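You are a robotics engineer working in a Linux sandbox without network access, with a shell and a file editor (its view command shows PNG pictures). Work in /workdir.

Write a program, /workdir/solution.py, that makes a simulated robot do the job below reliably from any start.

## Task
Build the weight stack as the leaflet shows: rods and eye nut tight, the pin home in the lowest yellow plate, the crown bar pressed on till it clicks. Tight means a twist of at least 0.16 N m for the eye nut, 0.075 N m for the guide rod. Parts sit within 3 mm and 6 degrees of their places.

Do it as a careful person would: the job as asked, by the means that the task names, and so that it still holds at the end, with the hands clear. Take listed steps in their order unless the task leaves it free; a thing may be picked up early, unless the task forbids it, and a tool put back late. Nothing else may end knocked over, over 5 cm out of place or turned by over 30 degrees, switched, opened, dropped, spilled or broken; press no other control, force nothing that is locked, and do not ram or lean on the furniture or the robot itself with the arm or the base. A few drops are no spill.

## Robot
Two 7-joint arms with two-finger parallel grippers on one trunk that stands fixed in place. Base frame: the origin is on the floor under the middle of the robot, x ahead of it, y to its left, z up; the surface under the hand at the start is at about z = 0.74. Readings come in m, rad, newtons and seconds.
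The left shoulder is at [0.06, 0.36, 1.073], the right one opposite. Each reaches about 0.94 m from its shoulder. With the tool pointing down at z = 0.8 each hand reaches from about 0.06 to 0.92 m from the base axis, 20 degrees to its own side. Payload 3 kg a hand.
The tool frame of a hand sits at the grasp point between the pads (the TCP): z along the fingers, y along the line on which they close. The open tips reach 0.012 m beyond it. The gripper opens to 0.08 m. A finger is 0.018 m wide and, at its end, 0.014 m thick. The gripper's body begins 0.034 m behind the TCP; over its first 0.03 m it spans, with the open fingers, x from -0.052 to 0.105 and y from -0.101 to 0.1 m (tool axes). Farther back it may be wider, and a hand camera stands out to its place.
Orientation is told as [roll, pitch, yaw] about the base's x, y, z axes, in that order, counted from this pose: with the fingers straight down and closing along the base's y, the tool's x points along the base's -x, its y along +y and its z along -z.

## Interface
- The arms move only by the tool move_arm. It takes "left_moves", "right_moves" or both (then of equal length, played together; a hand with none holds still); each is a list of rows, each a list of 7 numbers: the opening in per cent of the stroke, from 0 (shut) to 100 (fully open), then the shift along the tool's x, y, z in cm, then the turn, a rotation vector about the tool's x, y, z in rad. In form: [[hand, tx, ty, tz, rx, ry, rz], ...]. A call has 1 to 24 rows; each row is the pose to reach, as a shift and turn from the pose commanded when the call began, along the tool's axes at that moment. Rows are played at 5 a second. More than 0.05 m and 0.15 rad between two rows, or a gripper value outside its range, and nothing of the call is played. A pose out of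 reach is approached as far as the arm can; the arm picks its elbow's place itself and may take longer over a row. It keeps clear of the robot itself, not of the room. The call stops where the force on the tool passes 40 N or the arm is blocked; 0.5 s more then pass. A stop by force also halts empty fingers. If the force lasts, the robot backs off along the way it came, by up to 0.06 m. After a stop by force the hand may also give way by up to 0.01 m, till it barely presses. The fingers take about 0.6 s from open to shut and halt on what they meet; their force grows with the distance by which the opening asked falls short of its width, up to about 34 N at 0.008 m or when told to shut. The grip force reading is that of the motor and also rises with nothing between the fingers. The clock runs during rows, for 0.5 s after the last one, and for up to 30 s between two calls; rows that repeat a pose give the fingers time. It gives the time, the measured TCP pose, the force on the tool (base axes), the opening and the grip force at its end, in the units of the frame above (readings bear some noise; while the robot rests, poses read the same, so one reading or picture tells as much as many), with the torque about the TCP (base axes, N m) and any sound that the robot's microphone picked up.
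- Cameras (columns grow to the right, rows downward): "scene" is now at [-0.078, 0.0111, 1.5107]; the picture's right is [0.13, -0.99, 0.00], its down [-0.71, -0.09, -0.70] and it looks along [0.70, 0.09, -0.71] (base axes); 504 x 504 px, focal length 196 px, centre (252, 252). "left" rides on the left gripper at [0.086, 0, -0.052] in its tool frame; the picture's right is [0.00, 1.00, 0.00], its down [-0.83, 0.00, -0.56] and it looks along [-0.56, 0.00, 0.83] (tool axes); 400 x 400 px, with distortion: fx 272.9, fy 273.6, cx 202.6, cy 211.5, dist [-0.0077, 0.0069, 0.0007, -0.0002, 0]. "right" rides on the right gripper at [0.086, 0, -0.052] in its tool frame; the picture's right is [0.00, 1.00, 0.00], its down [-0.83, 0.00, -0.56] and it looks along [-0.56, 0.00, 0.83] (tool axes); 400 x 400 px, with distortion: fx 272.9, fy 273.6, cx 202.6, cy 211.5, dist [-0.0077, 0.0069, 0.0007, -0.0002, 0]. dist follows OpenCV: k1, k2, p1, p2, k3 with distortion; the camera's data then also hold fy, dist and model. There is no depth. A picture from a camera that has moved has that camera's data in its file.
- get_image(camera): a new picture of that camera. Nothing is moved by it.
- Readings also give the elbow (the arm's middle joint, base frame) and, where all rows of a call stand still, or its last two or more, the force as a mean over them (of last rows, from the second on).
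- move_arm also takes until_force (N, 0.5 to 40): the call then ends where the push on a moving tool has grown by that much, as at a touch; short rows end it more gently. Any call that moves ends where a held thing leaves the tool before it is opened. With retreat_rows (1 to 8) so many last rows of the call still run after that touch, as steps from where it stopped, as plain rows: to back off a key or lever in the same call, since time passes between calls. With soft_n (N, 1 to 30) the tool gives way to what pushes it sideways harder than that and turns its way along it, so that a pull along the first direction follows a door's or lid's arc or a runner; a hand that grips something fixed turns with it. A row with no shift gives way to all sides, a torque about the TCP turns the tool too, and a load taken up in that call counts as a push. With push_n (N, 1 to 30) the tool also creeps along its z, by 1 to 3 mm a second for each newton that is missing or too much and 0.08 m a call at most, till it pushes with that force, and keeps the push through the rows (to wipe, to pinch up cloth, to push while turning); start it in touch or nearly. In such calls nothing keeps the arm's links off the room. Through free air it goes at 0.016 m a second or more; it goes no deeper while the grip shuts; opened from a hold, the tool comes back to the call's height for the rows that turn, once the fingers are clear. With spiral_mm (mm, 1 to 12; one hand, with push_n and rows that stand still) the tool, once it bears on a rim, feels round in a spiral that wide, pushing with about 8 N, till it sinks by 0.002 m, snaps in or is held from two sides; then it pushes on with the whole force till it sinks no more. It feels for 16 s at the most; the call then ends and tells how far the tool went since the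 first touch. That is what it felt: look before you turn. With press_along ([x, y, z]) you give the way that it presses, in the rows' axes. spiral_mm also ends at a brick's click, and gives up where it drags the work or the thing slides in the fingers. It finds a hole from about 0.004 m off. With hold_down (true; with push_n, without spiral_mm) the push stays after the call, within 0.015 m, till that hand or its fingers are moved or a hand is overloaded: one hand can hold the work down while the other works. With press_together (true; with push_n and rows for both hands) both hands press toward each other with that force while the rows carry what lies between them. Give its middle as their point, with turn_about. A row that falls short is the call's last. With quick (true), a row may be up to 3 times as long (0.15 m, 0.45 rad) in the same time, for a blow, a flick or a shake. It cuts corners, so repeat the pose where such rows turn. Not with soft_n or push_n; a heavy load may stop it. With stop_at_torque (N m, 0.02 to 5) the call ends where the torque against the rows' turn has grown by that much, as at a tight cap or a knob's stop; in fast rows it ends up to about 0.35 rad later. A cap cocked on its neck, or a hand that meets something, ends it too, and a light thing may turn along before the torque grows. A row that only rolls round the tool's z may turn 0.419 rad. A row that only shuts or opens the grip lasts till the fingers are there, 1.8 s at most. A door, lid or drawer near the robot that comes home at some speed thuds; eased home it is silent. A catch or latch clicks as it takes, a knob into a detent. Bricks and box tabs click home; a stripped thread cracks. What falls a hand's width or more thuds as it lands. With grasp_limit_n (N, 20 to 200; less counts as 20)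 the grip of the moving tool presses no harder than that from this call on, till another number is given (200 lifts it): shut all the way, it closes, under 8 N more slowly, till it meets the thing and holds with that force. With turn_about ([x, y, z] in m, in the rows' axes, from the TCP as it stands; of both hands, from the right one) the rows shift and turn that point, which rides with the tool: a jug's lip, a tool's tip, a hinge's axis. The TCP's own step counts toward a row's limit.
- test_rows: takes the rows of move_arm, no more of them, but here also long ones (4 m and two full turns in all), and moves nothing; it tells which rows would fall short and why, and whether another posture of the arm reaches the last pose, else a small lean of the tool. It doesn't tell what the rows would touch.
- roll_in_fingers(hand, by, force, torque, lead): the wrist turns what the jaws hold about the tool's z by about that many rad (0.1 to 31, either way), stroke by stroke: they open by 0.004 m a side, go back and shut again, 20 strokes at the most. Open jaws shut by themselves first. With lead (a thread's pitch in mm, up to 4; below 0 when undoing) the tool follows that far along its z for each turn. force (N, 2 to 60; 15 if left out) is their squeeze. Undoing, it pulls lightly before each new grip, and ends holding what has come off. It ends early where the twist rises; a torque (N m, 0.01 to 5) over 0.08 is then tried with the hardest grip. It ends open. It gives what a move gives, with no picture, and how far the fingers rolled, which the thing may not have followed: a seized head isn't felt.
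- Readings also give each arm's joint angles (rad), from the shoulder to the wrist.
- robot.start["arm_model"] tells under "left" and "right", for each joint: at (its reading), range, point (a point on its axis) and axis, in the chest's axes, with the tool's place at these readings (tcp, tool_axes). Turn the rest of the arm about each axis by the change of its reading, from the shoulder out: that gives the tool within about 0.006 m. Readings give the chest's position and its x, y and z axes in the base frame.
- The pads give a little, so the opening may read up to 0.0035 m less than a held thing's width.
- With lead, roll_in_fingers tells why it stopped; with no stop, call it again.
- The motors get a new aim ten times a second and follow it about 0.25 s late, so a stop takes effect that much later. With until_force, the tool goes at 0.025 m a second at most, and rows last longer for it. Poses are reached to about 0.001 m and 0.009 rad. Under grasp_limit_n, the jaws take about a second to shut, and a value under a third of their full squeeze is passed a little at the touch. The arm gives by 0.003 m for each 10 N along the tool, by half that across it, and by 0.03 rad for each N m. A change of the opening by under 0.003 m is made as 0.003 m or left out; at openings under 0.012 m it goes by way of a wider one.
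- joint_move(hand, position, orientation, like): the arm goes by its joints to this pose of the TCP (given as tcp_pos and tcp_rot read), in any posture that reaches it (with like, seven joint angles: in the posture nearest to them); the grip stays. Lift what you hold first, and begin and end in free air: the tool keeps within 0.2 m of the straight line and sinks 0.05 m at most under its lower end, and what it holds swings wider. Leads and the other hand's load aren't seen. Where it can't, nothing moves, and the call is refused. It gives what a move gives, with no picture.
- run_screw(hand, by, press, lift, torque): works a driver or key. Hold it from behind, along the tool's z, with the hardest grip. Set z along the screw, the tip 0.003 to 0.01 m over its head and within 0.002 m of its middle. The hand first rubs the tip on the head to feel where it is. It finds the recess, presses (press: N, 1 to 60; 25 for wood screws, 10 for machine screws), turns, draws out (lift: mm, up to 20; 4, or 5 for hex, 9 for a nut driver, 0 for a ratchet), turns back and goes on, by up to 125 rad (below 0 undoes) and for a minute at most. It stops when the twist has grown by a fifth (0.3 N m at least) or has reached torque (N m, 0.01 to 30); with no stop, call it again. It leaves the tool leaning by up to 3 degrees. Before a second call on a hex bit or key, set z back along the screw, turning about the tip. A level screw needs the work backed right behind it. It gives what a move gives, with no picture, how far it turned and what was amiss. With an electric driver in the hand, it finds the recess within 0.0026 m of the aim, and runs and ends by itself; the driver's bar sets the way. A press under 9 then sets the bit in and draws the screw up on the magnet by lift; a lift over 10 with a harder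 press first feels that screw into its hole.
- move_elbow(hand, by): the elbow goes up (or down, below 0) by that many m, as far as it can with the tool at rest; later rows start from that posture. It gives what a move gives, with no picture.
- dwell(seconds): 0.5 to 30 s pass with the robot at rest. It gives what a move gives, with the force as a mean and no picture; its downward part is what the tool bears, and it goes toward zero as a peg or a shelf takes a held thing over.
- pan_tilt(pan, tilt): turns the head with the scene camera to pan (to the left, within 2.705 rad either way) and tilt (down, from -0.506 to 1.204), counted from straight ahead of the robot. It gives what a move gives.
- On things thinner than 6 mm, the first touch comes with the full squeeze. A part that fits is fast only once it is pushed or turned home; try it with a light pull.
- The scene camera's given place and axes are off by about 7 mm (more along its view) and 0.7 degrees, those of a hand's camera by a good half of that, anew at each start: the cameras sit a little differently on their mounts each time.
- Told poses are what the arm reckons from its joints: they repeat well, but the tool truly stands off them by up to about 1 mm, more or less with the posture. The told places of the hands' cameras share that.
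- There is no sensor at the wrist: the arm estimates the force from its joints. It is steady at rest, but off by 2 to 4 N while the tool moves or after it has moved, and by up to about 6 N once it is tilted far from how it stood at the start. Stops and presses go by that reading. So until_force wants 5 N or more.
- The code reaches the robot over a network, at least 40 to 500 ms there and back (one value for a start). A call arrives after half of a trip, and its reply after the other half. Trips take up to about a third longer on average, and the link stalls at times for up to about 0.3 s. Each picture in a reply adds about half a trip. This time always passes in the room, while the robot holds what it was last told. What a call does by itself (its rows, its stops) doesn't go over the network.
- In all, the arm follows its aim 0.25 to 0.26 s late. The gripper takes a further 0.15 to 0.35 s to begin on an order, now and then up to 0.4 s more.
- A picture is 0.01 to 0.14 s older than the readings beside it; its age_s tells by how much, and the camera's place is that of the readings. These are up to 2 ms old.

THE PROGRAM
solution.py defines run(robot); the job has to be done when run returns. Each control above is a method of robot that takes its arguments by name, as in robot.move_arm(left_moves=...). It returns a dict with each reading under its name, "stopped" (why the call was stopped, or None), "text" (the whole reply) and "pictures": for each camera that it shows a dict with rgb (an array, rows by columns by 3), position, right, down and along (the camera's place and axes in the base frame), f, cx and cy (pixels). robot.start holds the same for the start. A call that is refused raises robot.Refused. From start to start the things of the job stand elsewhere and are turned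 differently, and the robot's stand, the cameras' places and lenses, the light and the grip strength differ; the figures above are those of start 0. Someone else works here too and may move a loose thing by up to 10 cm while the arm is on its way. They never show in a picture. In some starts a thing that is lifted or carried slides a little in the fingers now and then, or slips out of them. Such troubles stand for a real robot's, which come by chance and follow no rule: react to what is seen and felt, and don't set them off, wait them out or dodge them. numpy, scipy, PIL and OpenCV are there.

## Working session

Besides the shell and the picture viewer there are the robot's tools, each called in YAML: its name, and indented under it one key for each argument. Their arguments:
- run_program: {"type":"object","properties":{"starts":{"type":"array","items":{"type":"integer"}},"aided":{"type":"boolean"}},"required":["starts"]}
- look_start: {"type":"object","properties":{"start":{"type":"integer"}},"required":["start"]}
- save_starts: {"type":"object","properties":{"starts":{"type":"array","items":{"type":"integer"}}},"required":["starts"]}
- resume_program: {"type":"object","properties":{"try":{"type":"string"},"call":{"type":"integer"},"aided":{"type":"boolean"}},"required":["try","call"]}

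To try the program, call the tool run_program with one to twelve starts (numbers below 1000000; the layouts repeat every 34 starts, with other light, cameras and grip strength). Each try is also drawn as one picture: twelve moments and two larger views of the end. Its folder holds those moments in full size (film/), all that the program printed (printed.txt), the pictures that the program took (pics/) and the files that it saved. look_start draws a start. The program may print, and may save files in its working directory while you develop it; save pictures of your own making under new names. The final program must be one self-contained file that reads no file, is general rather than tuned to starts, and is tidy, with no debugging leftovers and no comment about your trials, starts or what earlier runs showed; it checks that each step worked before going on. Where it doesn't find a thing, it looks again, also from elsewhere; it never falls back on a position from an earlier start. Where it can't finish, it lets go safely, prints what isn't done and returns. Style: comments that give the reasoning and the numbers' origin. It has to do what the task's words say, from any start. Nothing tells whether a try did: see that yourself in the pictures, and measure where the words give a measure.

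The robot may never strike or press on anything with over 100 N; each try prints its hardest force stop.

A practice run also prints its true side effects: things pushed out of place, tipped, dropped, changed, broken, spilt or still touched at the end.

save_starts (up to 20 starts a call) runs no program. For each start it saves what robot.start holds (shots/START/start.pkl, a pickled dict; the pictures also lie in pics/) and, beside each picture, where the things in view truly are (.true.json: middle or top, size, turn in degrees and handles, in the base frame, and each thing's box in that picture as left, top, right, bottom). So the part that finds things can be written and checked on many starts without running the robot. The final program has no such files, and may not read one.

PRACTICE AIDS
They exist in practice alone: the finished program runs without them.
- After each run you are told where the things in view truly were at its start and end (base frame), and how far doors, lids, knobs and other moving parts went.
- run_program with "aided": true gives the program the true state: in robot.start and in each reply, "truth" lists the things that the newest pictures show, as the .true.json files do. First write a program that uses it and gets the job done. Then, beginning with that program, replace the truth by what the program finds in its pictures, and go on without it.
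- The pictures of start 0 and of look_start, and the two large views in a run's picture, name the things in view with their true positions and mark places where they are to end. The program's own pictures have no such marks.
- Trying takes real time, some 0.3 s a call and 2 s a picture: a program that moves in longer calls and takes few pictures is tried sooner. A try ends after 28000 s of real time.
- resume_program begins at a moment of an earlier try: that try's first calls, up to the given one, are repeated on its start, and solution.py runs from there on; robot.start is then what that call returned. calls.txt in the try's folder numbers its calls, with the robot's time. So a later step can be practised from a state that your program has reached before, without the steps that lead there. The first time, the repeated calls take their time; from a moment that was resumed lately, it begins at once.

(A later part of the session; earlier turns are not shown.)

```bash
cd /workdir; cat src/a_geometry.py src/b_parts.py
```

```text
import copy
import functools
import heapq
import itertools

import cv2
import numpy as np
from scipy.spatial.transform import Rotation

# ----------------------------------------------------------------------------------------------
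# Poses are 4 x 4 matrices. Lengths are metres, angles radians.
# ----------------------------------------------------------------------------------------------
MM = 0.001
EX, EY, EZ = np.eye(3)
DOWN = np.diag([-1.0, 1.0, -1.0])  # the tool's axes at roll = pitch = yaw = 0


def pose(p=(0, 0, 0), R=None):
    T = np.eye(4)
    T[:3, 3] = p
    if R is not None:
        T[:3, :3] = R
    return T


def rot(vector):
    return cv2.Rodrigues(np.array(vector, float))[0]


def rotvec(R):
    return Rotation.from_matrix(R[:3, :3]).as_rotvec()


def shift(x=0.0, y=0.0, z=0.0):
    return pose((x, y, z))


def turn(x=0.0, y=0.0, z=0.0):
    return pose(R=rot((x, y, z)))


def inv(T):
    return pose(-T[:3, :3].T @ T[:3, 3], T[:3, :3].T)


def apply(T, points):
    return np.asarray(points, float) @ T[:3, :3].T + T[:3, 3]


def unit(v):
    v = np.asarray(v, float)
    return v / np.maximum(np.linalg.norm(v, axis=-1, keepdims=True), 1e-12)


def norm(v):
    return float(np.linalg.norm(v))


def wrap(angle, period=2 * np.pi):
    return (angle + period / 2) % period - period / 2


def flat(x, y, z, yaw=0.0):
    return pose((x, y, z), rot(yaw * EZ))


def yaw_of(T):
    return float(np.arctan2(T[1, 0], T[0, 0]))


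def frame(p, z, x_hint):
    """The pose at p with the given z axis and its x axis as near to x_hint as may be."""
    z = unit(z)
    y = unit(np.cross(z, x_hint))
    return pose(p, np.column_stack([np.cross(y, z), y, z]))


def tool_pose(p, yaw=0.0, pitch=0.0, roll=0.0):
    return pose(p, rot(yaw * EZ) @ rot(pitch * EY) @ rot(roll * EX) @ DOWN)


def nudge(T, d):
    """T moved by d[:3] and turned by d[3:], both in its own axes."""
    return T @ pose(d[:3], rot(d[3:]))
# ----------------------------------------------------------------------------------------------
# The parts. Sizes were measured by fitting these models to pictures from several sides.
# ----------------------------------------------------------------------------------------------
class Solid:
    """A convex box or cylinder (about its z) in a part's frame: hides edges, and is an obstacle."""

    def __init__(self, T, half, round_=False):
        self.T, self.half, self.round = T, np.array(half, float), round_

    def moved(self, T):
        return Solid(T @ self.T, self.half, self.round)

    def distance(self, points):
        q = np.abs(apply(inv(self.T), points))
        if self.round:
            d = np.stack([np.hypot(q[..., 0], q[..., 1]) - self.half[0], q[..., 2] - self.half[2]], -1)
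        else:
            d = q - self.half
        return np.linalg.norm(np.maximum(d, 0), axis=-1) + np.minimum(d.max(-1), 0)

    def hides(self, eye, points, grow):
        """Whether the sight lines from eye to the points pass through the solid grown by `grow`."""
        back = inv(self.T)
        o = apply(back, eye)
        d = apply(back, points) - o
        d[np.abs(d) < 1e-9] = 1e-9
        half = self.half + grow
        a, b = (-half - o) / d, (half - o) / d
        near, far = np.minimum(a, b).max(-1), np.maximum(a, b).min(-1)
        if self.round:
            A, B = (d[:, :2] ** 2).sum(-1), d[:, :2] @ o[:2]
            disc = B * B - A * (o[:2] @ o[:2] - half[0] ** 2)
            root = np.sqrt(np.maximum(disc, 0))
            near = np.maximum(near, (-B - root) / A)
            far = np.where(disc > 0, np.minimum(far, (-B + root) / A), -1)
        return (far > np.maximum(near, 0)) & (near < 1)


def box(size, centre=(0, 0, 0)):
    return Solid(pose(centre), np.array(size) / 2)


def cylinder(radius, z0, z1, x=0.0, y=0.0):
    return Solid(shift(x, y, (z0 + z1) / 2), (radius, radius, abs(z1 - z0) / 2), True)


# An edge list is an array of rows: point (3), tangent (3), weight.
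def line(a, b, n, weight=1.0):
    a, b = np.array(a, float), np.array(b, float)
    t = (np.arange(n)[:, None] + 0.5) / n
    return np.hstack([a + (b - a) * t, np.tile(unit(b - a), (n, 1)), np.full((n, 1), weight)])


def circle(centre, radius, n, u=EX, v=EY, weight=1.0):
    a = (np.arange(n)[:, None] + 0.5) * 2 * np.pi / n
    return np.hstack([centre + radius * (np.cos(a) * u + np.sin(a) * v),
                      np.cos(a) * v - np.sin(a) * u, np.full((n, 1), weight)])


def box_edges(size, eye, step, weight=1.0):
    """Edges of the faces turned to the eye; a face seen nearly edge-on gives no clean second edge."""
    half = np.array(size) / 2
    out = []
    for k in range(3):
        i, j = (k + 1) % 3, (k + 2) % 3
        for si, sj in itertools.product((-1, 1), repeat=2):
            a = np.zeros(3)
            a[i], a[j] = si * half[i], sj * half[j]
            sight = unit(eye - a)
            facing = np.array([si * sight[i], sj * sight[j]])
            if facing.max() > 0.1 and size[k] > 1.5 * step:
                e = np.eye(3)[k] * (half[k] - 1.5 * MM)
                out.append(line(a - e, a + e, int(size[k] / step), weight))
    return out


def outline(radius, z0, z1, eye, n, weight=1.0):
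    """The two straight outline edges of a cylinder about z."""
    far = max(np.hypot(eye[0], eye[1]), radius * 1.01)
    mid, half = np.arctan2(eye[1], eye[0]), np.arccos(radius / far)
    sides = [radius * np.array([np.cos(a), np.sin(a), 0]) for a in (mid - half, mid + half)]
    return [line(s + z0 * EZ, s + z1 * EZ, n, weight) for s in sides]


def rim(radius, z, eye, n, side, weight=1.0):
    """The arc of a cylinder's end rim (side +1: its upper end) that lies on the outline."""
    c = circle(z * EZ, radius, n, weight=weight)
    wall_seen = (c[:, :2] * (eye[:2] - c[:, :2])).sum(-1) > 0
    end_seen = side * (eye[2] - z) > 0
    return c[wall_seen != end_seen]


class Bar:
    """A flat bar with holes through it, x along its length; the origin is its middle."""

    def __init__(self, size, holes, cross_hole=None, step=5 * MM):
        self.size, self.holes, self.cross_hole, self.step = np.array(size), holes, cross_hole, step
        self.solids = [box(size)]

    def edges(self, eye):
        out = box_edges(self.size, eye, self.step)
        top = np.sign(eye[2]) * self.size[2] / 2
        if abs(eye[2]) - abs(top) > 0.2 * norm(eye):
            out += [circle((x, 0, top), r, 20) for x, r in self.holes]
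        side = np.sign(eye[1]) * self.size[1] / 2
        if self.cross_hole and abs(eye[1]) - abs(side) > 0.4 * norm(eye):
            out.append(circle((0, side, 0), self.cross_hole, 12, EX, EZ))
        return np.vstack(out) if out else np.zeros((0, 7))


class Base(Bar):
    """The foot plate: x along the line of the rods, the yellow FRONT stripe on its -y side."""

    def edges(self, eye):
        y, z = STRIPE - self.size[1] / 2, self.size[2] / 2
        return np.vstack([super().edges(eye), line((-0.095, y, z), (0.095, y, z), 20)])


class Turned:
    """A part turned about its z, from (radius, z0, z1) steps, each end chamfered or not."""

    def __init__(self, steps, rims, faces=(), step=3 * MM):
        self.steps, self.rims, self.faces, self.step = steps, rims, faces, step
        self.solids = [cylinder(*s) for s in steps]

    def edges(self, eye):
        out = []
        for radius, z0, z1 in self.steps:
            n = int(np.clip((z1 - z0) / self.step, 3, 30))
            out += outline(radius, z0 + 1.5 * MM, z1 - 1.5 * MM, eye, n)
        out += [rim(r, z, eye, n, side) for r, z, side, n in self.rims]
        out += [circle(z * EZ, r, n, weight=w) for r, z, side, n, w in self.faces
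                if side * (eye[2] - z) > 0.2 * norm(eye - z * EZ)]
        return np.vstack(out)


PITCH = 45 * MM  # from the stack's middle to each guide rod
STRIPE = 5 * MM
BASE = Base((0.200, 0.110, 0.018), [(-PITCH, 4.2 * MM), (PITCH, 4.2 * MM)], step=8 * MM)
PLATE = Bar((0.130, 0.036, 0.012), [(-PITCH, 6.4 * MM), (0, 6.4 * MM), (PITCH, 6.4 * MM)], 3 * MM)
CROWN = Bar((0.140, 0.032, 0.012), [(-PITCH, 4.45 * MM), (0, 4.9 * MM), (PITCH, 4.45 * MM)])
# The rod's origin is its top: spigot, shaft, threaded stud.
ROD_LENGTH = 0.243
ROD = Turned([(4 * MM, -0.012, 0), (6 * MM, -0.232, -0.012), (4 * MM, -ROD_LENGTH, -0.232)],
             [(3.3 * MM, 0, 1, 16), (5.4 * MM, -0.0122, 1, 20), (5.8 * MM, -0.232, -1, 20), (2.9 * MM, -ROD_LENGTH, -1, 12)],
             step=2.5 * MM)
ROD_TOP = Turned([(4 * MM, -0.012, 0), (6 * MM, -0.06, -0.012)], ROD.rims[:2], step=2 * MM)
BUFFER = Turned([(0.015, -0.007, 0.007)], [(0.0145, 0.0062, 1, 40), (0.0145, -0.0062, -1, 40)],
                [(6.4 * MM, 0.0066, 1, 20, 0.7), (6.4 * MM, -0.0066, -1, 20, 0.7)])


class Group:
    """Several of the shapes above, each at its place in one part's frame."""

    def __init__(self, *members):
        self.members = members
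        self.solids = [s.moved(T) for shape, T in members for s in shape.solids]

    def edges(self, eye):
        out = []
        for shape, T in self.members:
            e = shape.edges(apply(inv(T), eye))
            out.append(np.hstack([apply(T, e[:, :3]), e[:, 3:6] @ T[:3, :3].T, e[:, 6:]]))
        return np.vstack(out)


class Ring:
    """A ring of round wire in its frame's x-z plane."""

    def __init__(self, radius, wire):
        self.radius, self.wire = radius, wire
        self.solids = []

    def edges(self, eye):
        c = circle(np.zeros(3), self.radius, 32, EX, EZ)
        c = c[c[:, 2] > -0.7 * self.radius]  # the foot of the ring runs into the collar
        aside = self.wire * unit(np.cross(c[:, 3:6], eye - c[:, :3]))
        return np.vstack([np.hstack([c[:, :3] + s * aside, c[:, 3:]]) for s in (-1, 1)])


HERE = np.eye(4)
# The head plate's origin is the middle of its plate; the stud stands on it, the stem hangs from it.
HEAD = Group((Bar((0.130, 0.036, 0.014), [(-PITCH, 6.4 * MM), (PITCH, 6.4 * MM)]), HERE),
             (Turned([(4 * MM, 0.007, 0.019)], [(3.3 * MM, 0.019, 1, 12)]), HERE),
             (Turned([(6 * MM, -0.131, -0.007)], []), HERE))
# The two fixtures stand with their origins on the table.
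STAND = Group((Turned([(0.0115, 0.02, 0.129)], []), HERE))
STAND.solids += [box((0.044, 0.044, 0.014), (0, 0, 0.007)), box((0.084, 0.024, 0.008), (0, 0, 0.004))]
HOLDER = Group((Bar((0.100, 0.036, 0.060), [(-0.030, 7 * MM), (0.030, 7 * MM)]), shift(z=0.03)))
HOLDER.solids.append(box((0.140, 0.024, 0.008), (0, 0, 0.004)))
RACKED = [shift(x=x, z=0.255) for x in (-0.030, 0.030)]  # where the rods stand in their holder
PERCHED = shift(z=0.136)  # where the head plate rests in its stand
# Tipped by 64.5 degrees it stands on one end and the tip of its stem, and a hand can let go of it.
TRIPOD = shift(z=0.0617) @ turn(y=np.radians(64.5))
FULL_STAND = Group((STAND, HERE), (HEAD, PERCHED))
FULL_HOLDER = Group((HOLDER, HERE), *[(ROD, T) for T in RACKED])
# The pin's frame is as it lies, like the bars': z up, x from the middle of its knob to its tip.
PIN_TIP = 0.051
PIN = Group((Turned([(0.0105, -0.011, 0.011), (2.4 * MM, 0.011, PIN_TIP)],
                    [(0.0102, 0.011, 1, 24), (0.0102, -0.011, -1, 24)]), turn(y=np.pi / 2)))
# The nut's origin is the middle of its collar, z toward the ring, y square to the ring's plane.
COLLAR, RING_AT = 0.007, 0.023
NUT = Group((Turned([(0.010, -COLLAR, COLLAR)], [(9.7 * MM, -COLLAR, -1, 24)], [(4 * MM, -COLLAR, -1, 12, 1.0)]), HERE),
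            (Ring(0.013, 3 * MM), shift(z=RING_AT)))
# The polished ring is full of false edges; the collar alone tells better how the nut hangs.
NUT_COLLAR = Turned([(0.0102, -COLLAR, COLLAR)], [(9.9 * MM, -COLLAR, -1, 32)], [(9.9 * MM, COLLAR, 1, 32, 1.0)], 1.5 * MM)
NUT.bulk = NUT.solids + [box((0.032, 0.006, 0.032), (0, 0, RING_AT))]
# It stands on its collar, or lies on collar and ring, tipped by 104 degrees.
NUT_RESTS = [shift(z=COLLAR), shift(z=0.0114) @ turn(x=np.radians(104))]

# Where the leaflet puts each part, in the base plate's frame.
ROD_PLACES = [shift(x, 0, 0.241) for x in (PITCH, -PITCH)]
LOW_BUFFERS = [shift(x, 0, 0.016) for x in (PITCH, -PITCH)]
COLOURS = ["red"] * 4 + ["yellow"] * 3 + ["green"] * 3
PLATE_PLACES = [shift(z=0.029 + 0.012 * k) for k in range(10)]
HEAD_PLACE = shift(z=0.150)
PIN_PLACE = PLATE_PLACES[COLOURS.index("yellow")] @ shift(y=-0.029) @ turn(z=np.pi / 2)
NUT_PLACE = shift(z=0.157 + COLLAR)
HIGH_BUFFERS = [shift(x, 0, 0.164) for x in (PITCH, -PITCH)]
CROWN_PLACE = shift(z=0.235)
```

```bash
cd /workdir; cat src/c_vision.py
```

```text
# ----------------------------------------------------------------------------------------------
# Pictures, and fitting the drawn edges of a part to them
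# ----------------------------------------------------------------------------------------------
MOUNT = pose((0.0864, 0, -0.0521), rot((-0.4676, -0.4676, 1.5196)))  # a hand's camera in its tool frame


class View:
    """A hand camera's picture and pose; `fix` corrects the told pose for the mount's error."""

    def __init__(self, picture, opening, bias, fix):
        self.rgb = np.ascontiguousarray(picture["rgb"])
        self.img = cv2.GaussianBlur(self.rgb.astype(np.float32), (0, 0), 0.6)
        axes = np.column_stack([picture["right"], picture["down"], picture["along"]])
        self.told = pose(picture["position"] + bias, Rotation.from_matrix(axes).as_matrix())
        self.cam, self.tool = self.told @ fix, self.told @ inv(MOUNT)
        self.opening = opening
        self.wood, self.classes = None, None
        self.f = np.array([picture["f"], picture.get("fy", picture["f"])], float)
        self.c = np.array([picture["cx"], picture["cy"]], float)
        self.dist = np.array(picture.get("dist", np.zeros(5)), float)
        self.size = np.array(self.rgb.shape[1::-1])

    @property
    def eye(self):
        return self.cam[:3, 3]

    def project(self, points, cam=None):
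        cam = self.cam if cam is None else cam
        q = (np.asarray(points, float) - cam[:3, 3]) @ cam[:3, :3]
        depth = np.maximum(q[..., 2], 1e-3)
        x, y = np.clip(q[..., 0] / depth, -3, 3), np.clip(q[..., 1] / depth, -3, 3)
        k1, k2, p1, p2, k3 = self.dist
        r2 = np.minimum(x * x + y * y, 2.0)
        radial = 1 + r2 * (k1 + r2 * (k2 + r2 * k3))
        u = x * radial + 2 * p1 * x * y + p2 * (r2 + 2 * x * x)
        v = y * radial + p1 * (r2 + 2 * y * y) + 2 * p2 * x * y
        return np.stack([u, v], -1) * self.f + self.c

    def inside(self, uv, margin=2):
        return ((uv >= margin) & (uv <= self.size - 1 - margin)).all(-1)

    def sample(self, uv, img=None):
        """Bilinear samples at any array of pixel places."""
        img = self.img if img is None else img
        points = uv.reshape(-1, 2).astype(np.float32)
        rows = np.pad(points, ((0, -len(points) % 256), (0, 0))).reshape(-1, 256, 2)
        out = cv2.remap(img, rows, None, cv2.INTER_LINEAR, borderMode=cv2.BORDER_REPLICATE)
        return out.reshape(-1, *img.shape[2:])[:len(points)].reshape(uv.shape[:-1] + img.shape[2:])

    def rays(self, uv):
        q = (np.asarray(uv, float) - self.c) / self.f
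        k1, k2 = self.dist[:2]
        r2 = (q * q).sum(-1, keepdims=True)
        q = q / (1 + r2 * (k1 + r2 * k2))
        return unit(np.concatenate([q, np.ones_like(r2)], -1) @ self.cam[:3, :3].T)

    def on_level(self, uv, z):
        d = self.rays(uv)
        return self.eye + d * ((z - self.eye[2]) / np.minimum(d[..., 2], -1e-3))[..., None]

    def fingers(self):
        return [s.moved(self.tool) for s in finger_solids(self.opening)]

    def sees(self, points, solids=()):
        seen = self.inside(self.project(points), 4)
        seen &= (points - self.eye) @ self.cam[:3, 2] > 0.02
        for solid in self.fingers() + list(solids):
            seen &= ~solid.hides(self.eye, points, 1.5 * MM)
        return seen


def finger_solids(opening):
    """Each finger as its pad and the slanting shank behind it, in the tool's frame."""
    out = []
    for s in (-1, 1):
        out.append(box((0.018, 0.014, 0.021), (0, s * (opening / 2 + 0.007), 0.0015)))
        out.append(box((0.020, 0.024, 0.028), (0, s * (opening / 2 + 0.0155), -0.022)))
    return out


def visible_edges(part, T, view, solids=()):
    edges = part.edges(apply(inv(T), view.eye))
    eye = apply(inv(T), view.eye)
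    keep = view.sees(apply(T, edges[:, :3]), solids)
    if len(part.solids) > 1:
        for solid in part.solids:
            keep &= ~solid.hides(eye, edges[:, :3], -0.7 * MM) | (np.abs(solid.distance(edges[:, :3])) < 0.8 * MM)
    return edges[keep]


def edge_places(view, T, edges):
    """Where the edges fall in the picture, and their unit normals there."""
    uv = view.project(apply(T, edges[:, :3]))
    along = unit(view.project(apply(T, edges[:, :3] + 1e-4 * edges[:, 3:6])) - uv)
    return uv, np.stack([-along[:, 1], along[:, 0]], -1)


def contrast(a, b):
    """Colour difference, relative to the brightness so that shade and sun count alike."""
    return np.linalg.norm(a - b, axis=-1) / np.sqrt((a + b).mean(-1) / 2 + 20) / 11


def find_edges(view, uv, normal, reach):
    """The offset along each normal to the best edge within reach (pixels), and its strength."""
    steps = np.arange(-np.ceil(reach * 2) - 3, np.ceil(reach * 2) + 4) / 2
    along = np.stack([normal[:, 1], -normal[:, 0]], -1)
    at = uv[:, None] + steps[None, :, None] * normal[:, None]
    profile = sum(view.sample(at + k * along[:, None]) for k in (-0.8, 0, 0.8)) / 3
    slope = np.linalg.norm(profile[:, 4:] - profile[:, :-4], axis=-1)
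    strength = contrast(profile[:, 4:], profile[:, :-4])[:, 1:-1]
    before, here, after = slope[:, :-2], slope[:, 1:-1], slope[:, 2:]
    offsets = steps[3:-3]
    peak = (here >= before) & (here > after)
    score = peak * np.sqrt(strength) * np.exp(-0.5 * (offsets / reach) ** 2)
    i, k = np.arange(len(uv)), score.argmax(1)
    bend = np.minimum(before[i, k] - 2 * here[i, k] + after[i, k], -1e-6)
    fine = np.clip(0.25 * (before[i, k] - after[i, k]) / bend, -0.25, 0.25)
    return offsets[k] + fine, strength[i, k] * peak[i, k]


class Match:
    """The edges of one part, found in one picture near where the pose T puts them."""

    def __init__(self, part, T, view, reach, solids=()):
        self.view = view
        self.edges = visible_edges(part, T, view, solids)
        self.count = len(self.edges)
        uv, self.normal = edge_places(view, T, self.edges) if self.count else (np.zeros((0, 2)),) * 2
        offset, strength = find_edges(view, uv, self.normal, reach) if self.count else (np.zeros(0),) * 2
        self.found = uv + offset[:, None] * self.normal
        self.weight = self.edges[:, 6] * np.clip((strength - 0.03) / 0.12, 0, 1)
        self.hits = float((self.edges[:, 6] * (np.abs(offset) < 1.0) * (strength > 0.06)).sum())
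        self.total = float(self.edges[:, 6].sum())

    def misfit(self, T, cam=None):
        return ((self.view.project(apply(T, self.edges[:, :3]), cam) - self.found) * self.normal).sum(-1)


def solve(misfit, weight, x, sigma, scale, rounds=3):
    """Gauss-Newton on pixel misfits with a Cauchy loss; each unknown has a prior 0 +- sigma."""
    x = np.array(x, float)
    for _ in range(rounds):
        r = misfit(x)
        J = np.column_stack([(misfit(x + 1e-5 * e) - r) / 1e-5 for e in np.eye(len(x))])
        w = weight / (1 + (r / scale) ** 2)
        prior = (0.5 / np.asarray(sigma)) ** 2  # an edge is good to about half a pixel
        H = J.T @ (J * w[:, None]) + np.diag(prior)
        x -= np.linalg.solve(H, J.T @ (w * r) + prior * x)
    return x, 0.25 * np.linalg.inv(H)


class Fit:
    """A fitted pose, the share of the part's edges found there, and the spread of the unknowns."""

    def __init__(self, T, share=0.0, count=0, spread=None):
        self.T, self.share, self.count, self.spread = T, share, count, spread


def fit(part, T0, views, sigma, reaches=(6, 4, 2.5, 1.5, 1.5), solids=()):
    """Refine the pose T0 along those of its own six axes whose sigma is not 0."""
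    sigma = np.array(sigma, float)
    free = np.flatnonzero(sigma)
    x, spread = np.zeros(len(free)), np.full(6, np.inf)

    def place(x):
        d = np.zeros(6)
        d[free] = x
        return nudge(T0, d)

    def misfit(x):
        T = place(x)
        return np.concatenate([m.misfit(T) for m in matches])

    for reach in reaches:
        matches = [Match(part, place(x), v, reach, solids) for v in views]
        weight = np.concatenate([m.weight for m in matches] + [[]])
        if len(weight) < 8:
            return Fit(T0, spread=spread)
        x, cov = solve(misfit, weight, x, sigma[free], reach / 3)
    spread = np.zeros(6)
    spread[free] = np.sqrt(np.diag(cov))
    share = sum(m.hits for m in matches) / sum(m.total for m in matches)
    return Fit(place(x), share, len(weight), spread)


def close_fit(part, T0, views, sigma, doubt, solids=()):
    """The same for a part that may be `doubt` off, however large that is in these pictures."""
    pixels = doubt * max(v.f[0] / norm(v.eye - T0[:3, 3]) for v in views)
    return fit(part, T0, views, sigma, [max(1.5, pixels * k) for k in (1, 0.7, 0.45, 0.3, 0.2, 0)], solids)


def search(part, T0, view, axes, solids=(), keep=1):
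    """The poses on a grid round T0 ({axis: offsets}) whose edges lie best on the picture's."""
    edges = visible_edges(part, T0, view, solids)
    if len(edges) < 8:
        return [T0]
    edges = edges[::max(1, len(edges) // 120)]
    _, normal = edge_places(view, T0, edges)
    grid = np.zeros((int(np.prod([len(a) for a in axes.values()])), 6))
    grid[:, list(axes)] = list(itertools.product(*axes.values()))
    turns = Rotation.from_rotvec(grid[:, 3:]).as_matrix()
    uv = view.project(apply(T0, edges[:, :3] @ turns.transpose(0, 2, 1) + grid[:, None, :3]))
    strength = contrast(view.sample(uv + 1.5 * normal), view.sample(uv - 1.5 * normal))
    score = (np.sqrt(np.minimum(strength, 0.6)) * view.inside(uv) * edges[:, 6]).sum(1)
    best = []
    for k in np.argsort(-score)[:300]:
        if all(np.abs(uv[k] - uv[j]).max() > 5 for j in best):
            best.append(k)
            if len(best) == keep:
                break
    return [nudge(T0, grid[k]) for k in best]


def span(half, step):
    n = int(np.ceil(half / step))
    return np.arange(-n, n + 1) * step


def calibrate(views, base):
    """The error of a hand camera's mount, and the base plate's pose, from views of it all round.

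    A wrong mount moves the plate differently in each view, which tells the two apart.
    """
    near = {0: span(0.014, 1.5 * MM), 1: span(0.014, 1.5 * MM)}
    for view in views:
        view.cam = view.told
    alone = [fit(BASE, search(BASE, base, v, near)[0], [v], [0.01] * 3 + [0.02] * 3) for v in views]
    good = [(v, f.T) for v, f in zip(views, alone) if f.share > 0.5]
    if len(good) < 4:
        return None

    def place(x):
        return nudge(base, (*x[6:9], 0, 0, x[9]))

    def disagreement(x):
        gaps = [inv(place(x)) @ nudge(v.told, x[:6]) @ inv(v.told) @ T - HERE for v, T in good]
        return np.concatenate([(gap[:3] * (100, 100, 100, 1000)).ravel() for gap in gaps])

    def misfit(x):
        return np.concatenate([m.misfit(place(x), nudge(m.view.told, x[:6])) for m in matches])

    sigma = [0.01] * 8 + [0.3 * MM, 0.03]  # the table's height is known
    x, _ = solve(disagreement, np.ones(12 * len(good)), np.zeros(10), sigma, 1.0, 8)
    for reach in (4, 3, 2, 1.5, 1.5):
        for view in views:
            view.cam = nudge(view.told, x[:6])
        matches = [Match(BASE, place(x), v, reach) for v in views]
        x, _ = solve(misfit, np.concatenate([m.weight for m in matches]), x, sigma, reach / 3)
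    return nudge(HERE, x[:6]), Fit(place(x), sum(m.hits for m in matches) / sum(m.total for m in matches))
```

```bash
cd /workdir; cat src/d_kinematics.py src/e_arm.py
```

```text
# ----------------------------------------------------------------------------------------------
# A model of each arm, to foresee reach, joint limits and where the links will be
# ----------------------------------------------------------------------------------------------
def cross(a, b):
    return np.array([a[1] * b[2] - a[2] * b[1], a[2] * b[0] - a[0] * b[2], a[0] * b[1] - a[1] * b[0]])


class Chain:
    def __init__(self, start, side):
        model = start["arm_model"][side]
        chest = pose(start["chest position"], np.array(start["chest axes"]).T)
        self.q0 = np.array(model["at"])
        self.low, self.high = np.array(model["range"]).T
        self.points = apply(chest, model["point"])
        self.axes = unit(np.array(model["axis"]) @ chest[:3, :3].T)
        axes = Rotation.from_matrix(np.array(model["tool_axes"]).T).as_matrix()
        self.tool = chest @ pose(model["tcp"], axes)
        self.sign = 1 if side == "left" else -1

    def forward(self, q):
        """The tool's pose, and a point on each joint's axis with that axis."""
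        R, t = np.eye(3), np.zeros(3)
        points, axes = np.empty((7, 3)), np.empty((7, 3))
        for i in range(7):
            points[i], axes[i] = R @ self.points[i] + t, R @ self.axes[i]
            R = R @ rot(self.axes[i] * (q[i] - self.q0[i]))
            t = points[i] - R @ self.points[i]
        return pose(t, R) @ self.tool, points, axes

    def inverse(self, T, seed, rounds=25):
        """The joint angles near `seed` that reach T, elbow up as the robot keeps it, or None."""
        q = np.array(seed, float)
        low, high = self.low + JOINT_MARGIN, self.high - JOINT_MARGIN
        low[3], low[5] = STRETCHED, min(WRIST_BENT, q[5])
        for _ in range(rounds):
            now, points, axes = self.forward(q)
            error = np.concatenate([T[:3, 3] - now[:3, 3], 0.3 * rotvec(T[:3, :3] @ now[:3, :3].T)])
            lever = now[:3, 3] - points
            J = np.vstack([np.cross(axes, lever).T, 0.3 * axes.T])
            # A seventh, weak equation keeps the elbow in the upright plane through shoulder and wrist.
            aside = unit(cross(EZ, points[4] - points[1]))
            swing = np.zeros(7)
            swing[:3] = np.cross(axes[:3], points[3] - points[:3]) @ aside
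            J = np.vstack([J, 0.03 * swing])
            off = (points[3] - points[1]) @ aside
            if norm(error) < 0.5 * MM and abs(off) < 0.02:
                break
            step = np.linalg.solve(J.T @ J + 2e-5 * np.eye(7), J.T @ np.append(error, -0.03 * off))
            q = np.clip(q + step * min(1, 0.5 / max(np.abs(step).max(), 1e-9)), low, high)
        return q if norm(error) < 1.0 * MM else None

    def stretch(self, T):
        """How far out the wrist is at T, as a share of the most that the arm can do."""
        return norm(T[:3, 3] - 0.207 * T[:3, 2] - self.points[1]) / 0.805

    def seeds(self, T, twists):
        """Rough postures for T, one for each twist of the forearm."""
        to = T[:3, 3] - 0.207 * T[:3, 2] - self.points[1]
        for twist in twists:
            far = np.hypot(to[0], to[1])
            q = np.array([-self.sign * np.arctan2(to[1], to[0]), 2.4 * (far - 0.48), 0,
                          np.clip(2.3 - 2.8 * (far - 0.48), 1.0, 2.8), twist, 0.9, 0])
            now, _, axes = self.forward(q)
            x = T[:3, 0] - now[:3, 2] * (now[:3, 2] @ T[:3, 0])
            roll = np.arctan2(cross(now[:3, 0], x) @ axes[6], now[:3, 0] @ x)
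            middle = (self.low[6] + self.high[6]) / 2
            q[6] = np.clip(middle + wrap(roll - middle), self.low[6] + 0.2, self.high[6] - 0.2)
            yield q

    def postures(self, T, twists=(0,)):
        found = [self.inverse(T, seed) for seed in self.seeds(T, twists)] if self.stretch(T) < 1 else []
        return [q for q in found if q is not None]

    def capsules(self, q):
        """The links as rows (end, end, radius, wanted clearance), and the tool's pose."""
        T, points, axes = self.forward(q)
        shoulder, elbow, wrist = points[1], points[3], points[4]
        back = axes[4] * np.sign(axes[4] @ (elbow - wrist))
        inner = -self.sign * axes[5]  # the forearm's side plate stands out toward the other arm
        p, z = T[:3, 3], T[:3, 2]
        rows = [(shoulder, elbow, 0.075, 0.03),
                (elbow, wrist + 0.25 * back, 0.07, 0.03),
                (wrist + 0.30 * back, wrist + 0.13 * back, 0.06, 0.02),
                (wrist + 0.2 * back + 0.035 * inner, wrist + 0.08 * inner, 0.052, 0.018),
                (wrist, p - 0.207 * z, 0.055, 0.012),
                (p - 0.245 * z, p - 0.135 * z, 0.047, 0.008),
                (apply(T, (0.03, 0, -0.085)), apply(T, (0.08, 0, -0.06)), 0.008, 0.006)]
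        return np.array([[*a, *b, r, c] for a, b, r, c in rows]), T


JOINT_MARGIN = 0.08
STRETCHED = 0.56  # the elbow's angle below which the robot lets rows fall short (0.46), with a margin
WRIST_BENT = 0.15  # with the wrist straighter than this, the robot may pass over to another posture


@functools.lru_cache(16)
def hand_boxes(opening):
    """The gripper as rows (middle, half size, wanted clearance) in the tool's frame."""
    rows = [(0, 0, -0.092, 0.029, 0.103, 0.058, 0.006),  # body
            (-0.040, 0, -0.061, 0.012, 0.018, 0.018, 0.005),  # the small box on its back
            (0.086, 0, -0.0525, 0.019, 0.016, 0.0185, 0.006)]  # camera
    for s in (-1, 1):
        rows += [(0, s * (opening / 2 + 0.007), 0.0015, 0.009, 0.007, 0.0105, 0.002),
                 (0, s * (opening / 2 + 0.016), -0.0215, 0.0105, 0.011, 0.0125, 0.002)]
    return np.array(rows)


CORNERS = np.array(list(itertools.product((-1, 1), repeat=3)))


def segment_gaps(points, a, b):
    d, along = points - a, b - a
    t = np.clip((d * along).sum(-1) / (along * along).sum(-1), 0, 1)
    return np.linalg.norm(d - t[..., None] * along, axis=-1)


def box_gaps(points, boxes):
    d = np.abs(points[:, None] - boxes[:, :3]) - boxes[:, 3:6]
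    return np.linalg.norm(np.maximum(d, 0), axis=-1) + np.minimum(d.max(-1), 0)


def cloud(solids, step=0.006):
    """Rows (point, radius) that stand for the solids' surfaces."""
    out = [np.zeros((0, 4))]
    for solid in solids:
        half, radius = solid.half, 0.0
        if solid.round and half[2] > half[0]:
            radius, n = half[0], int(2 * half[2] / step) + 2
            points = np.linspace(-1, 1, n)[:, None] * (half[2] - 0.7 * radius) * EZ
        else:
            axes = [np.linspace(-h, h, int(np.ceil(2 * h / step)) + 1) for h in half]
            points = np.stack(np.meshgrid(*axes), -1).reshape(-1, 3)
            points = points[(np.abs(points) > half - 1e-6).any(1)]
            if solid.round:
                points[:, :2] *= np.minimum(1, half[0] / np.hypot(points[:, 0], points[:, 1]).clip(1e-9))[:, None]
        out.append(np.column_stack([apply(solid.T, points), np.full(len(points), radius)]))
    return np.vstack(out)
# ----------------------------------------------------------------------------------------------
# The arms
# ----------------------------------------------------------------------------------------------
STROKE = 0.08


def between(A, B, t):
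    return pose(A[:3, 3] + t * (B[:3, 3] - A[:3, 3]), A[:3, :3] @ rot(t * rotvec(inv(A) @ B)))


def ramp(A, B, step, angle=0.14):
    """Poses from A (left out) to B, no more than step and angle apart."""
    n = max(1, int(np.ceil(max(norm(B[:3, 3] - A[:3, 3]) / step, norm(rotvec(inv(A) @ B)) / angle))))
    return [between(A, B, k / n) for k in range(1, n + 1)]


def apart(A, B):
    """One number for how far two poses differ; a radian counts as 0.1 m."""
    return norm(A[:3, 3] - B[:3, 3]) + 0.1 * norm(rotvec(inv(A) @ B))


class Trouble(Exception):
    """A move did not go as planned; the step is begun again."""


class Arm:
    def __init__(self, robot, side):
        self.robot, self.side = robot, side
        self.sign = 1 if side == "left" else -1
        self.chain = Chain(robot.start, side)
        self.fix = HERE  # corrects the camera's mount
        self.bias = np.zeros(3)  # brings this arm's reckoning into line with the other's
        self.wood = None
        self.grip = STROKE  # the opening asked for
        self.thing, self.held = None, None  # what the hand holds, and its pose in the tool's frame
        self.way_out = None  # in a tight place: the pose to which the hand can back out straight
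        self.clicked = False
        self.failures = []  # poses at which, or on the way to which, there was trouble
        # High up before its own shoulder a hand is out of the way of everything.
        self.home = tool_pose((0.38, self.sign * 0.42, 1.08))
        self.home_posture = self.chain.postures(self.home)[0]
        self.mate = None  # the other arm, imagined at its home
        self.read(robot.start)
        self.aim = self.T  # the pose commanded last: rows count from it

    @property
    def load(self):
        return [s.moved(self.held) for s in self.thing.bulk] if self.thing else []

    def read(self, reply):
        key = self.side + "_"
        roll, pitch, yaw = reply[key + "tcp_rot"]
        self.T = tool_pose(reply[key + "tcp_pos"] + self.bias, yaw, pitch, roll)
        self.q = np.array(reply[key + "joint angles"])
        self.opening, self.squeeze = reply[key + "gripper_width"], reply[key + "grasp_force"]
        self.force, self.torque = np.array(reply[key + "force"]), np.array(reply[key + "wrist_torque"])
        self.text = reply["text"]
        self.clicked |= "snap" in self.text or "click" in self.text
        return reply

    def rows(self, poses):
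        percent = float(np.clip(self.grip / STROKE * 100, 0, 100))
        steps = [inv(self.aim) @ P for P in poses]
        return [[percent, *map(float, D[:3, 3] * 100), *map(float, rotvec(D))] for D in steps]

    def play(self, poses, **options):
        """Play poses as rows. False if a touch or twist that was asked for ended them."""
        feeling = {"until_force", "stop_at_torque", "spiral_mm"} & set(options)
        while poses:
            n = 1
            while n < min(24, len(poses)) and norm(rotvec(inv(self.aim) @ poses[n])) < 3.0:
                n += 1
            stopped = self.read(self.robot.move_arm(**{self.side + "_moves": self.rows(poses[:n])}, **options))["stopped"]
            played, poses = [self.aim] + poses[:n], poses[n:]
            short = "out of reach" in self.text
            if "on the row's line" in self.text:
                line_ = [between(A, B, t) for A, B in zip(played, played[1:]) for t in np.linspace(0, 1, 12)]
                self.aim = min(line_, key=lambda P: apart(P, self.T))
            elif stopped or short or "push_n" in options or "soft_n" in options:
                self.aim = self.T
            else:
                self.aim = played[-1]
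            if (short and apart(self.T, played[-1]) > 0.004) or "left the tool" in self.text or (stopped and not feeling):
                raise Trouble(f"{self.side} arm: {stopped or 'a pose was out of reach'}")
            if stopped:
                return False
        return True

    def go(self, target, step=0.045, hold=1, **options):
        return self.play(ramp(self.aim, target, step) + [target] * hold, **options)

    def by(self, d, step=0.02, hold=0, **options):
        return self.go(pose(d) @ self.aim, step, hold, **options)

    def feel(self, target, force=8, step=0.005):
        """Move slowly to target. False if the tool met something on the way."""
        return self.go(target, step, until_force=force)

    def settle(self, target, within=0.3 * MM, point=(0, 0, 0)):
        """Joint friction leaves the tool up to 1 mm short: aim beyond by what that point of it misses."""
        self.go(target, 0.015, hold=2)
        for _ in range(3):
            missing = apply(target, point) - apply(self.T, point)
            if norm(missing) < within:
                return
            self.by(0.8 * missing, hold=2)

    def jaws(self, opening):
        self.grip = opening
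        try:
            self.play([self.aim] * 2)
        except Trouble:  # the jolt of the jaws' first touch can end the call early
            LOG("jaws stopped", self.side, self.opening, self.squeeze, self.force)
            self.play([self.aim] * 2)

    def take(self, thing, squeeze=0.0):
        """Shut the jaws on the thing; they bring its middle onto their own."""
        self.jaws(squeeze)
        self.thing, self.held = thing, inv(self.T) @ thing.T

    def release(self, opening):
        if self.thing:
            self.thing.T = self.T @ self.held
        self.thing = None
        self.jaws(opening)

    def leave(self, to=None, **options):
        """Back out without turning. False if a touch that was asked for ended that."""
        self.way_out = self.way_out if to is None else to
        if self.way_out is not None and self.by(self.way_out[:3, 3] - self.aim[:3, 3], **options):
            self.way_out = None
        return self.way_out is None

    def roll(self, by, torque):
        """Screw in what is between the jaws (the threads are M8, pitch 1.25 mm). True once it is that tight."""
        self.read(self.robot.roll_in_fingers(hand=self.side, by=float(by), force=30, torque=torque, lead=1.25))
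        self.aim, self.grip = self.T, self.opening
        return "rose to the torque" in self.text

    def swing_home(self):
        """Go home by the joints. That also brings back the posture for which the ways are planned."""
        position = [float(v) for v in self.home[:3, 3] - self.bias]
        before = self.q
        try:
            self.read(self.robot.joint_move(hand=self.side, position=position, orientation=[0.0, 0.0, 0.0],
                                            like=[float(a) for a in self.home_posture]))
        except self.robot.Refused as refusal:
            raise Trouble(f"the {self.side} arm cannot swing home: {refusal}") from None
        LOG("swing home", self.side, before, self.q, (self.T - self.home)[:3, 3])
        self.aim = self.T

    def shuns(self, T):
        """What has failed twice is not tried a third time."""
        return sum(apart(T, P) < 0.008 for P in self.failures) >= 2

    def look(self):
        picture = self.robot.get_image(camera=self.side)["pictures"][self.side]
        view = View(picture, self.opening, self.bias, self.fix)
        view.wood = self.wood
        return view

    def solids(self):
        return [box(2 * b[3:6], b[:3]).moved(self.T) for b in hand_boxes(self.opening)]

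    def holds(self):
        # The pads give, so the opening reads up to 3.5 mm short; the nut's collar reads up to 2.3 mm more.
        widths = {"head": (0.036, 0.012), "nut": (0.006, 0.0205, 0.022)}.get(self.thing.kind, [KINDS[self.thing.kind].width])
        return self.squeeze > 2 and any(-0.0037 < self.opening - w < 0.002 for w in widths)

    def check_hold(self):
        if not self.holds():
            LOG("bad hold", self.thing.kind, self.side, self.opening, self.squeeze, self.T[:3, 3])
            raise Trouble(f"the {self.side} hand does not hold the {self.thing.kind} as it should")

    def bare(self, q=None):
        """The same arm imagined without its load, and in another posture if one is given."""
        twin = copy.copy(self)
        twin.thing = None
        if q is not None:
            twin.q, twin.T = q, self.chain.forward(q)[0]
        return twin

    def points(self):
        """The arm as an obstacle to the other one."""
        balls = [np.append(c[:3] + t * (c[3:6] - c[:3]), c[6])
                 for c in self.chain.capsules(self.q)[0] for t in np.linspace(0, 1, 8)]
        return np.vstack(balls + [cloud(self.solids() + [s.moved(self.T) for s in self.load], 0.012)])
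```

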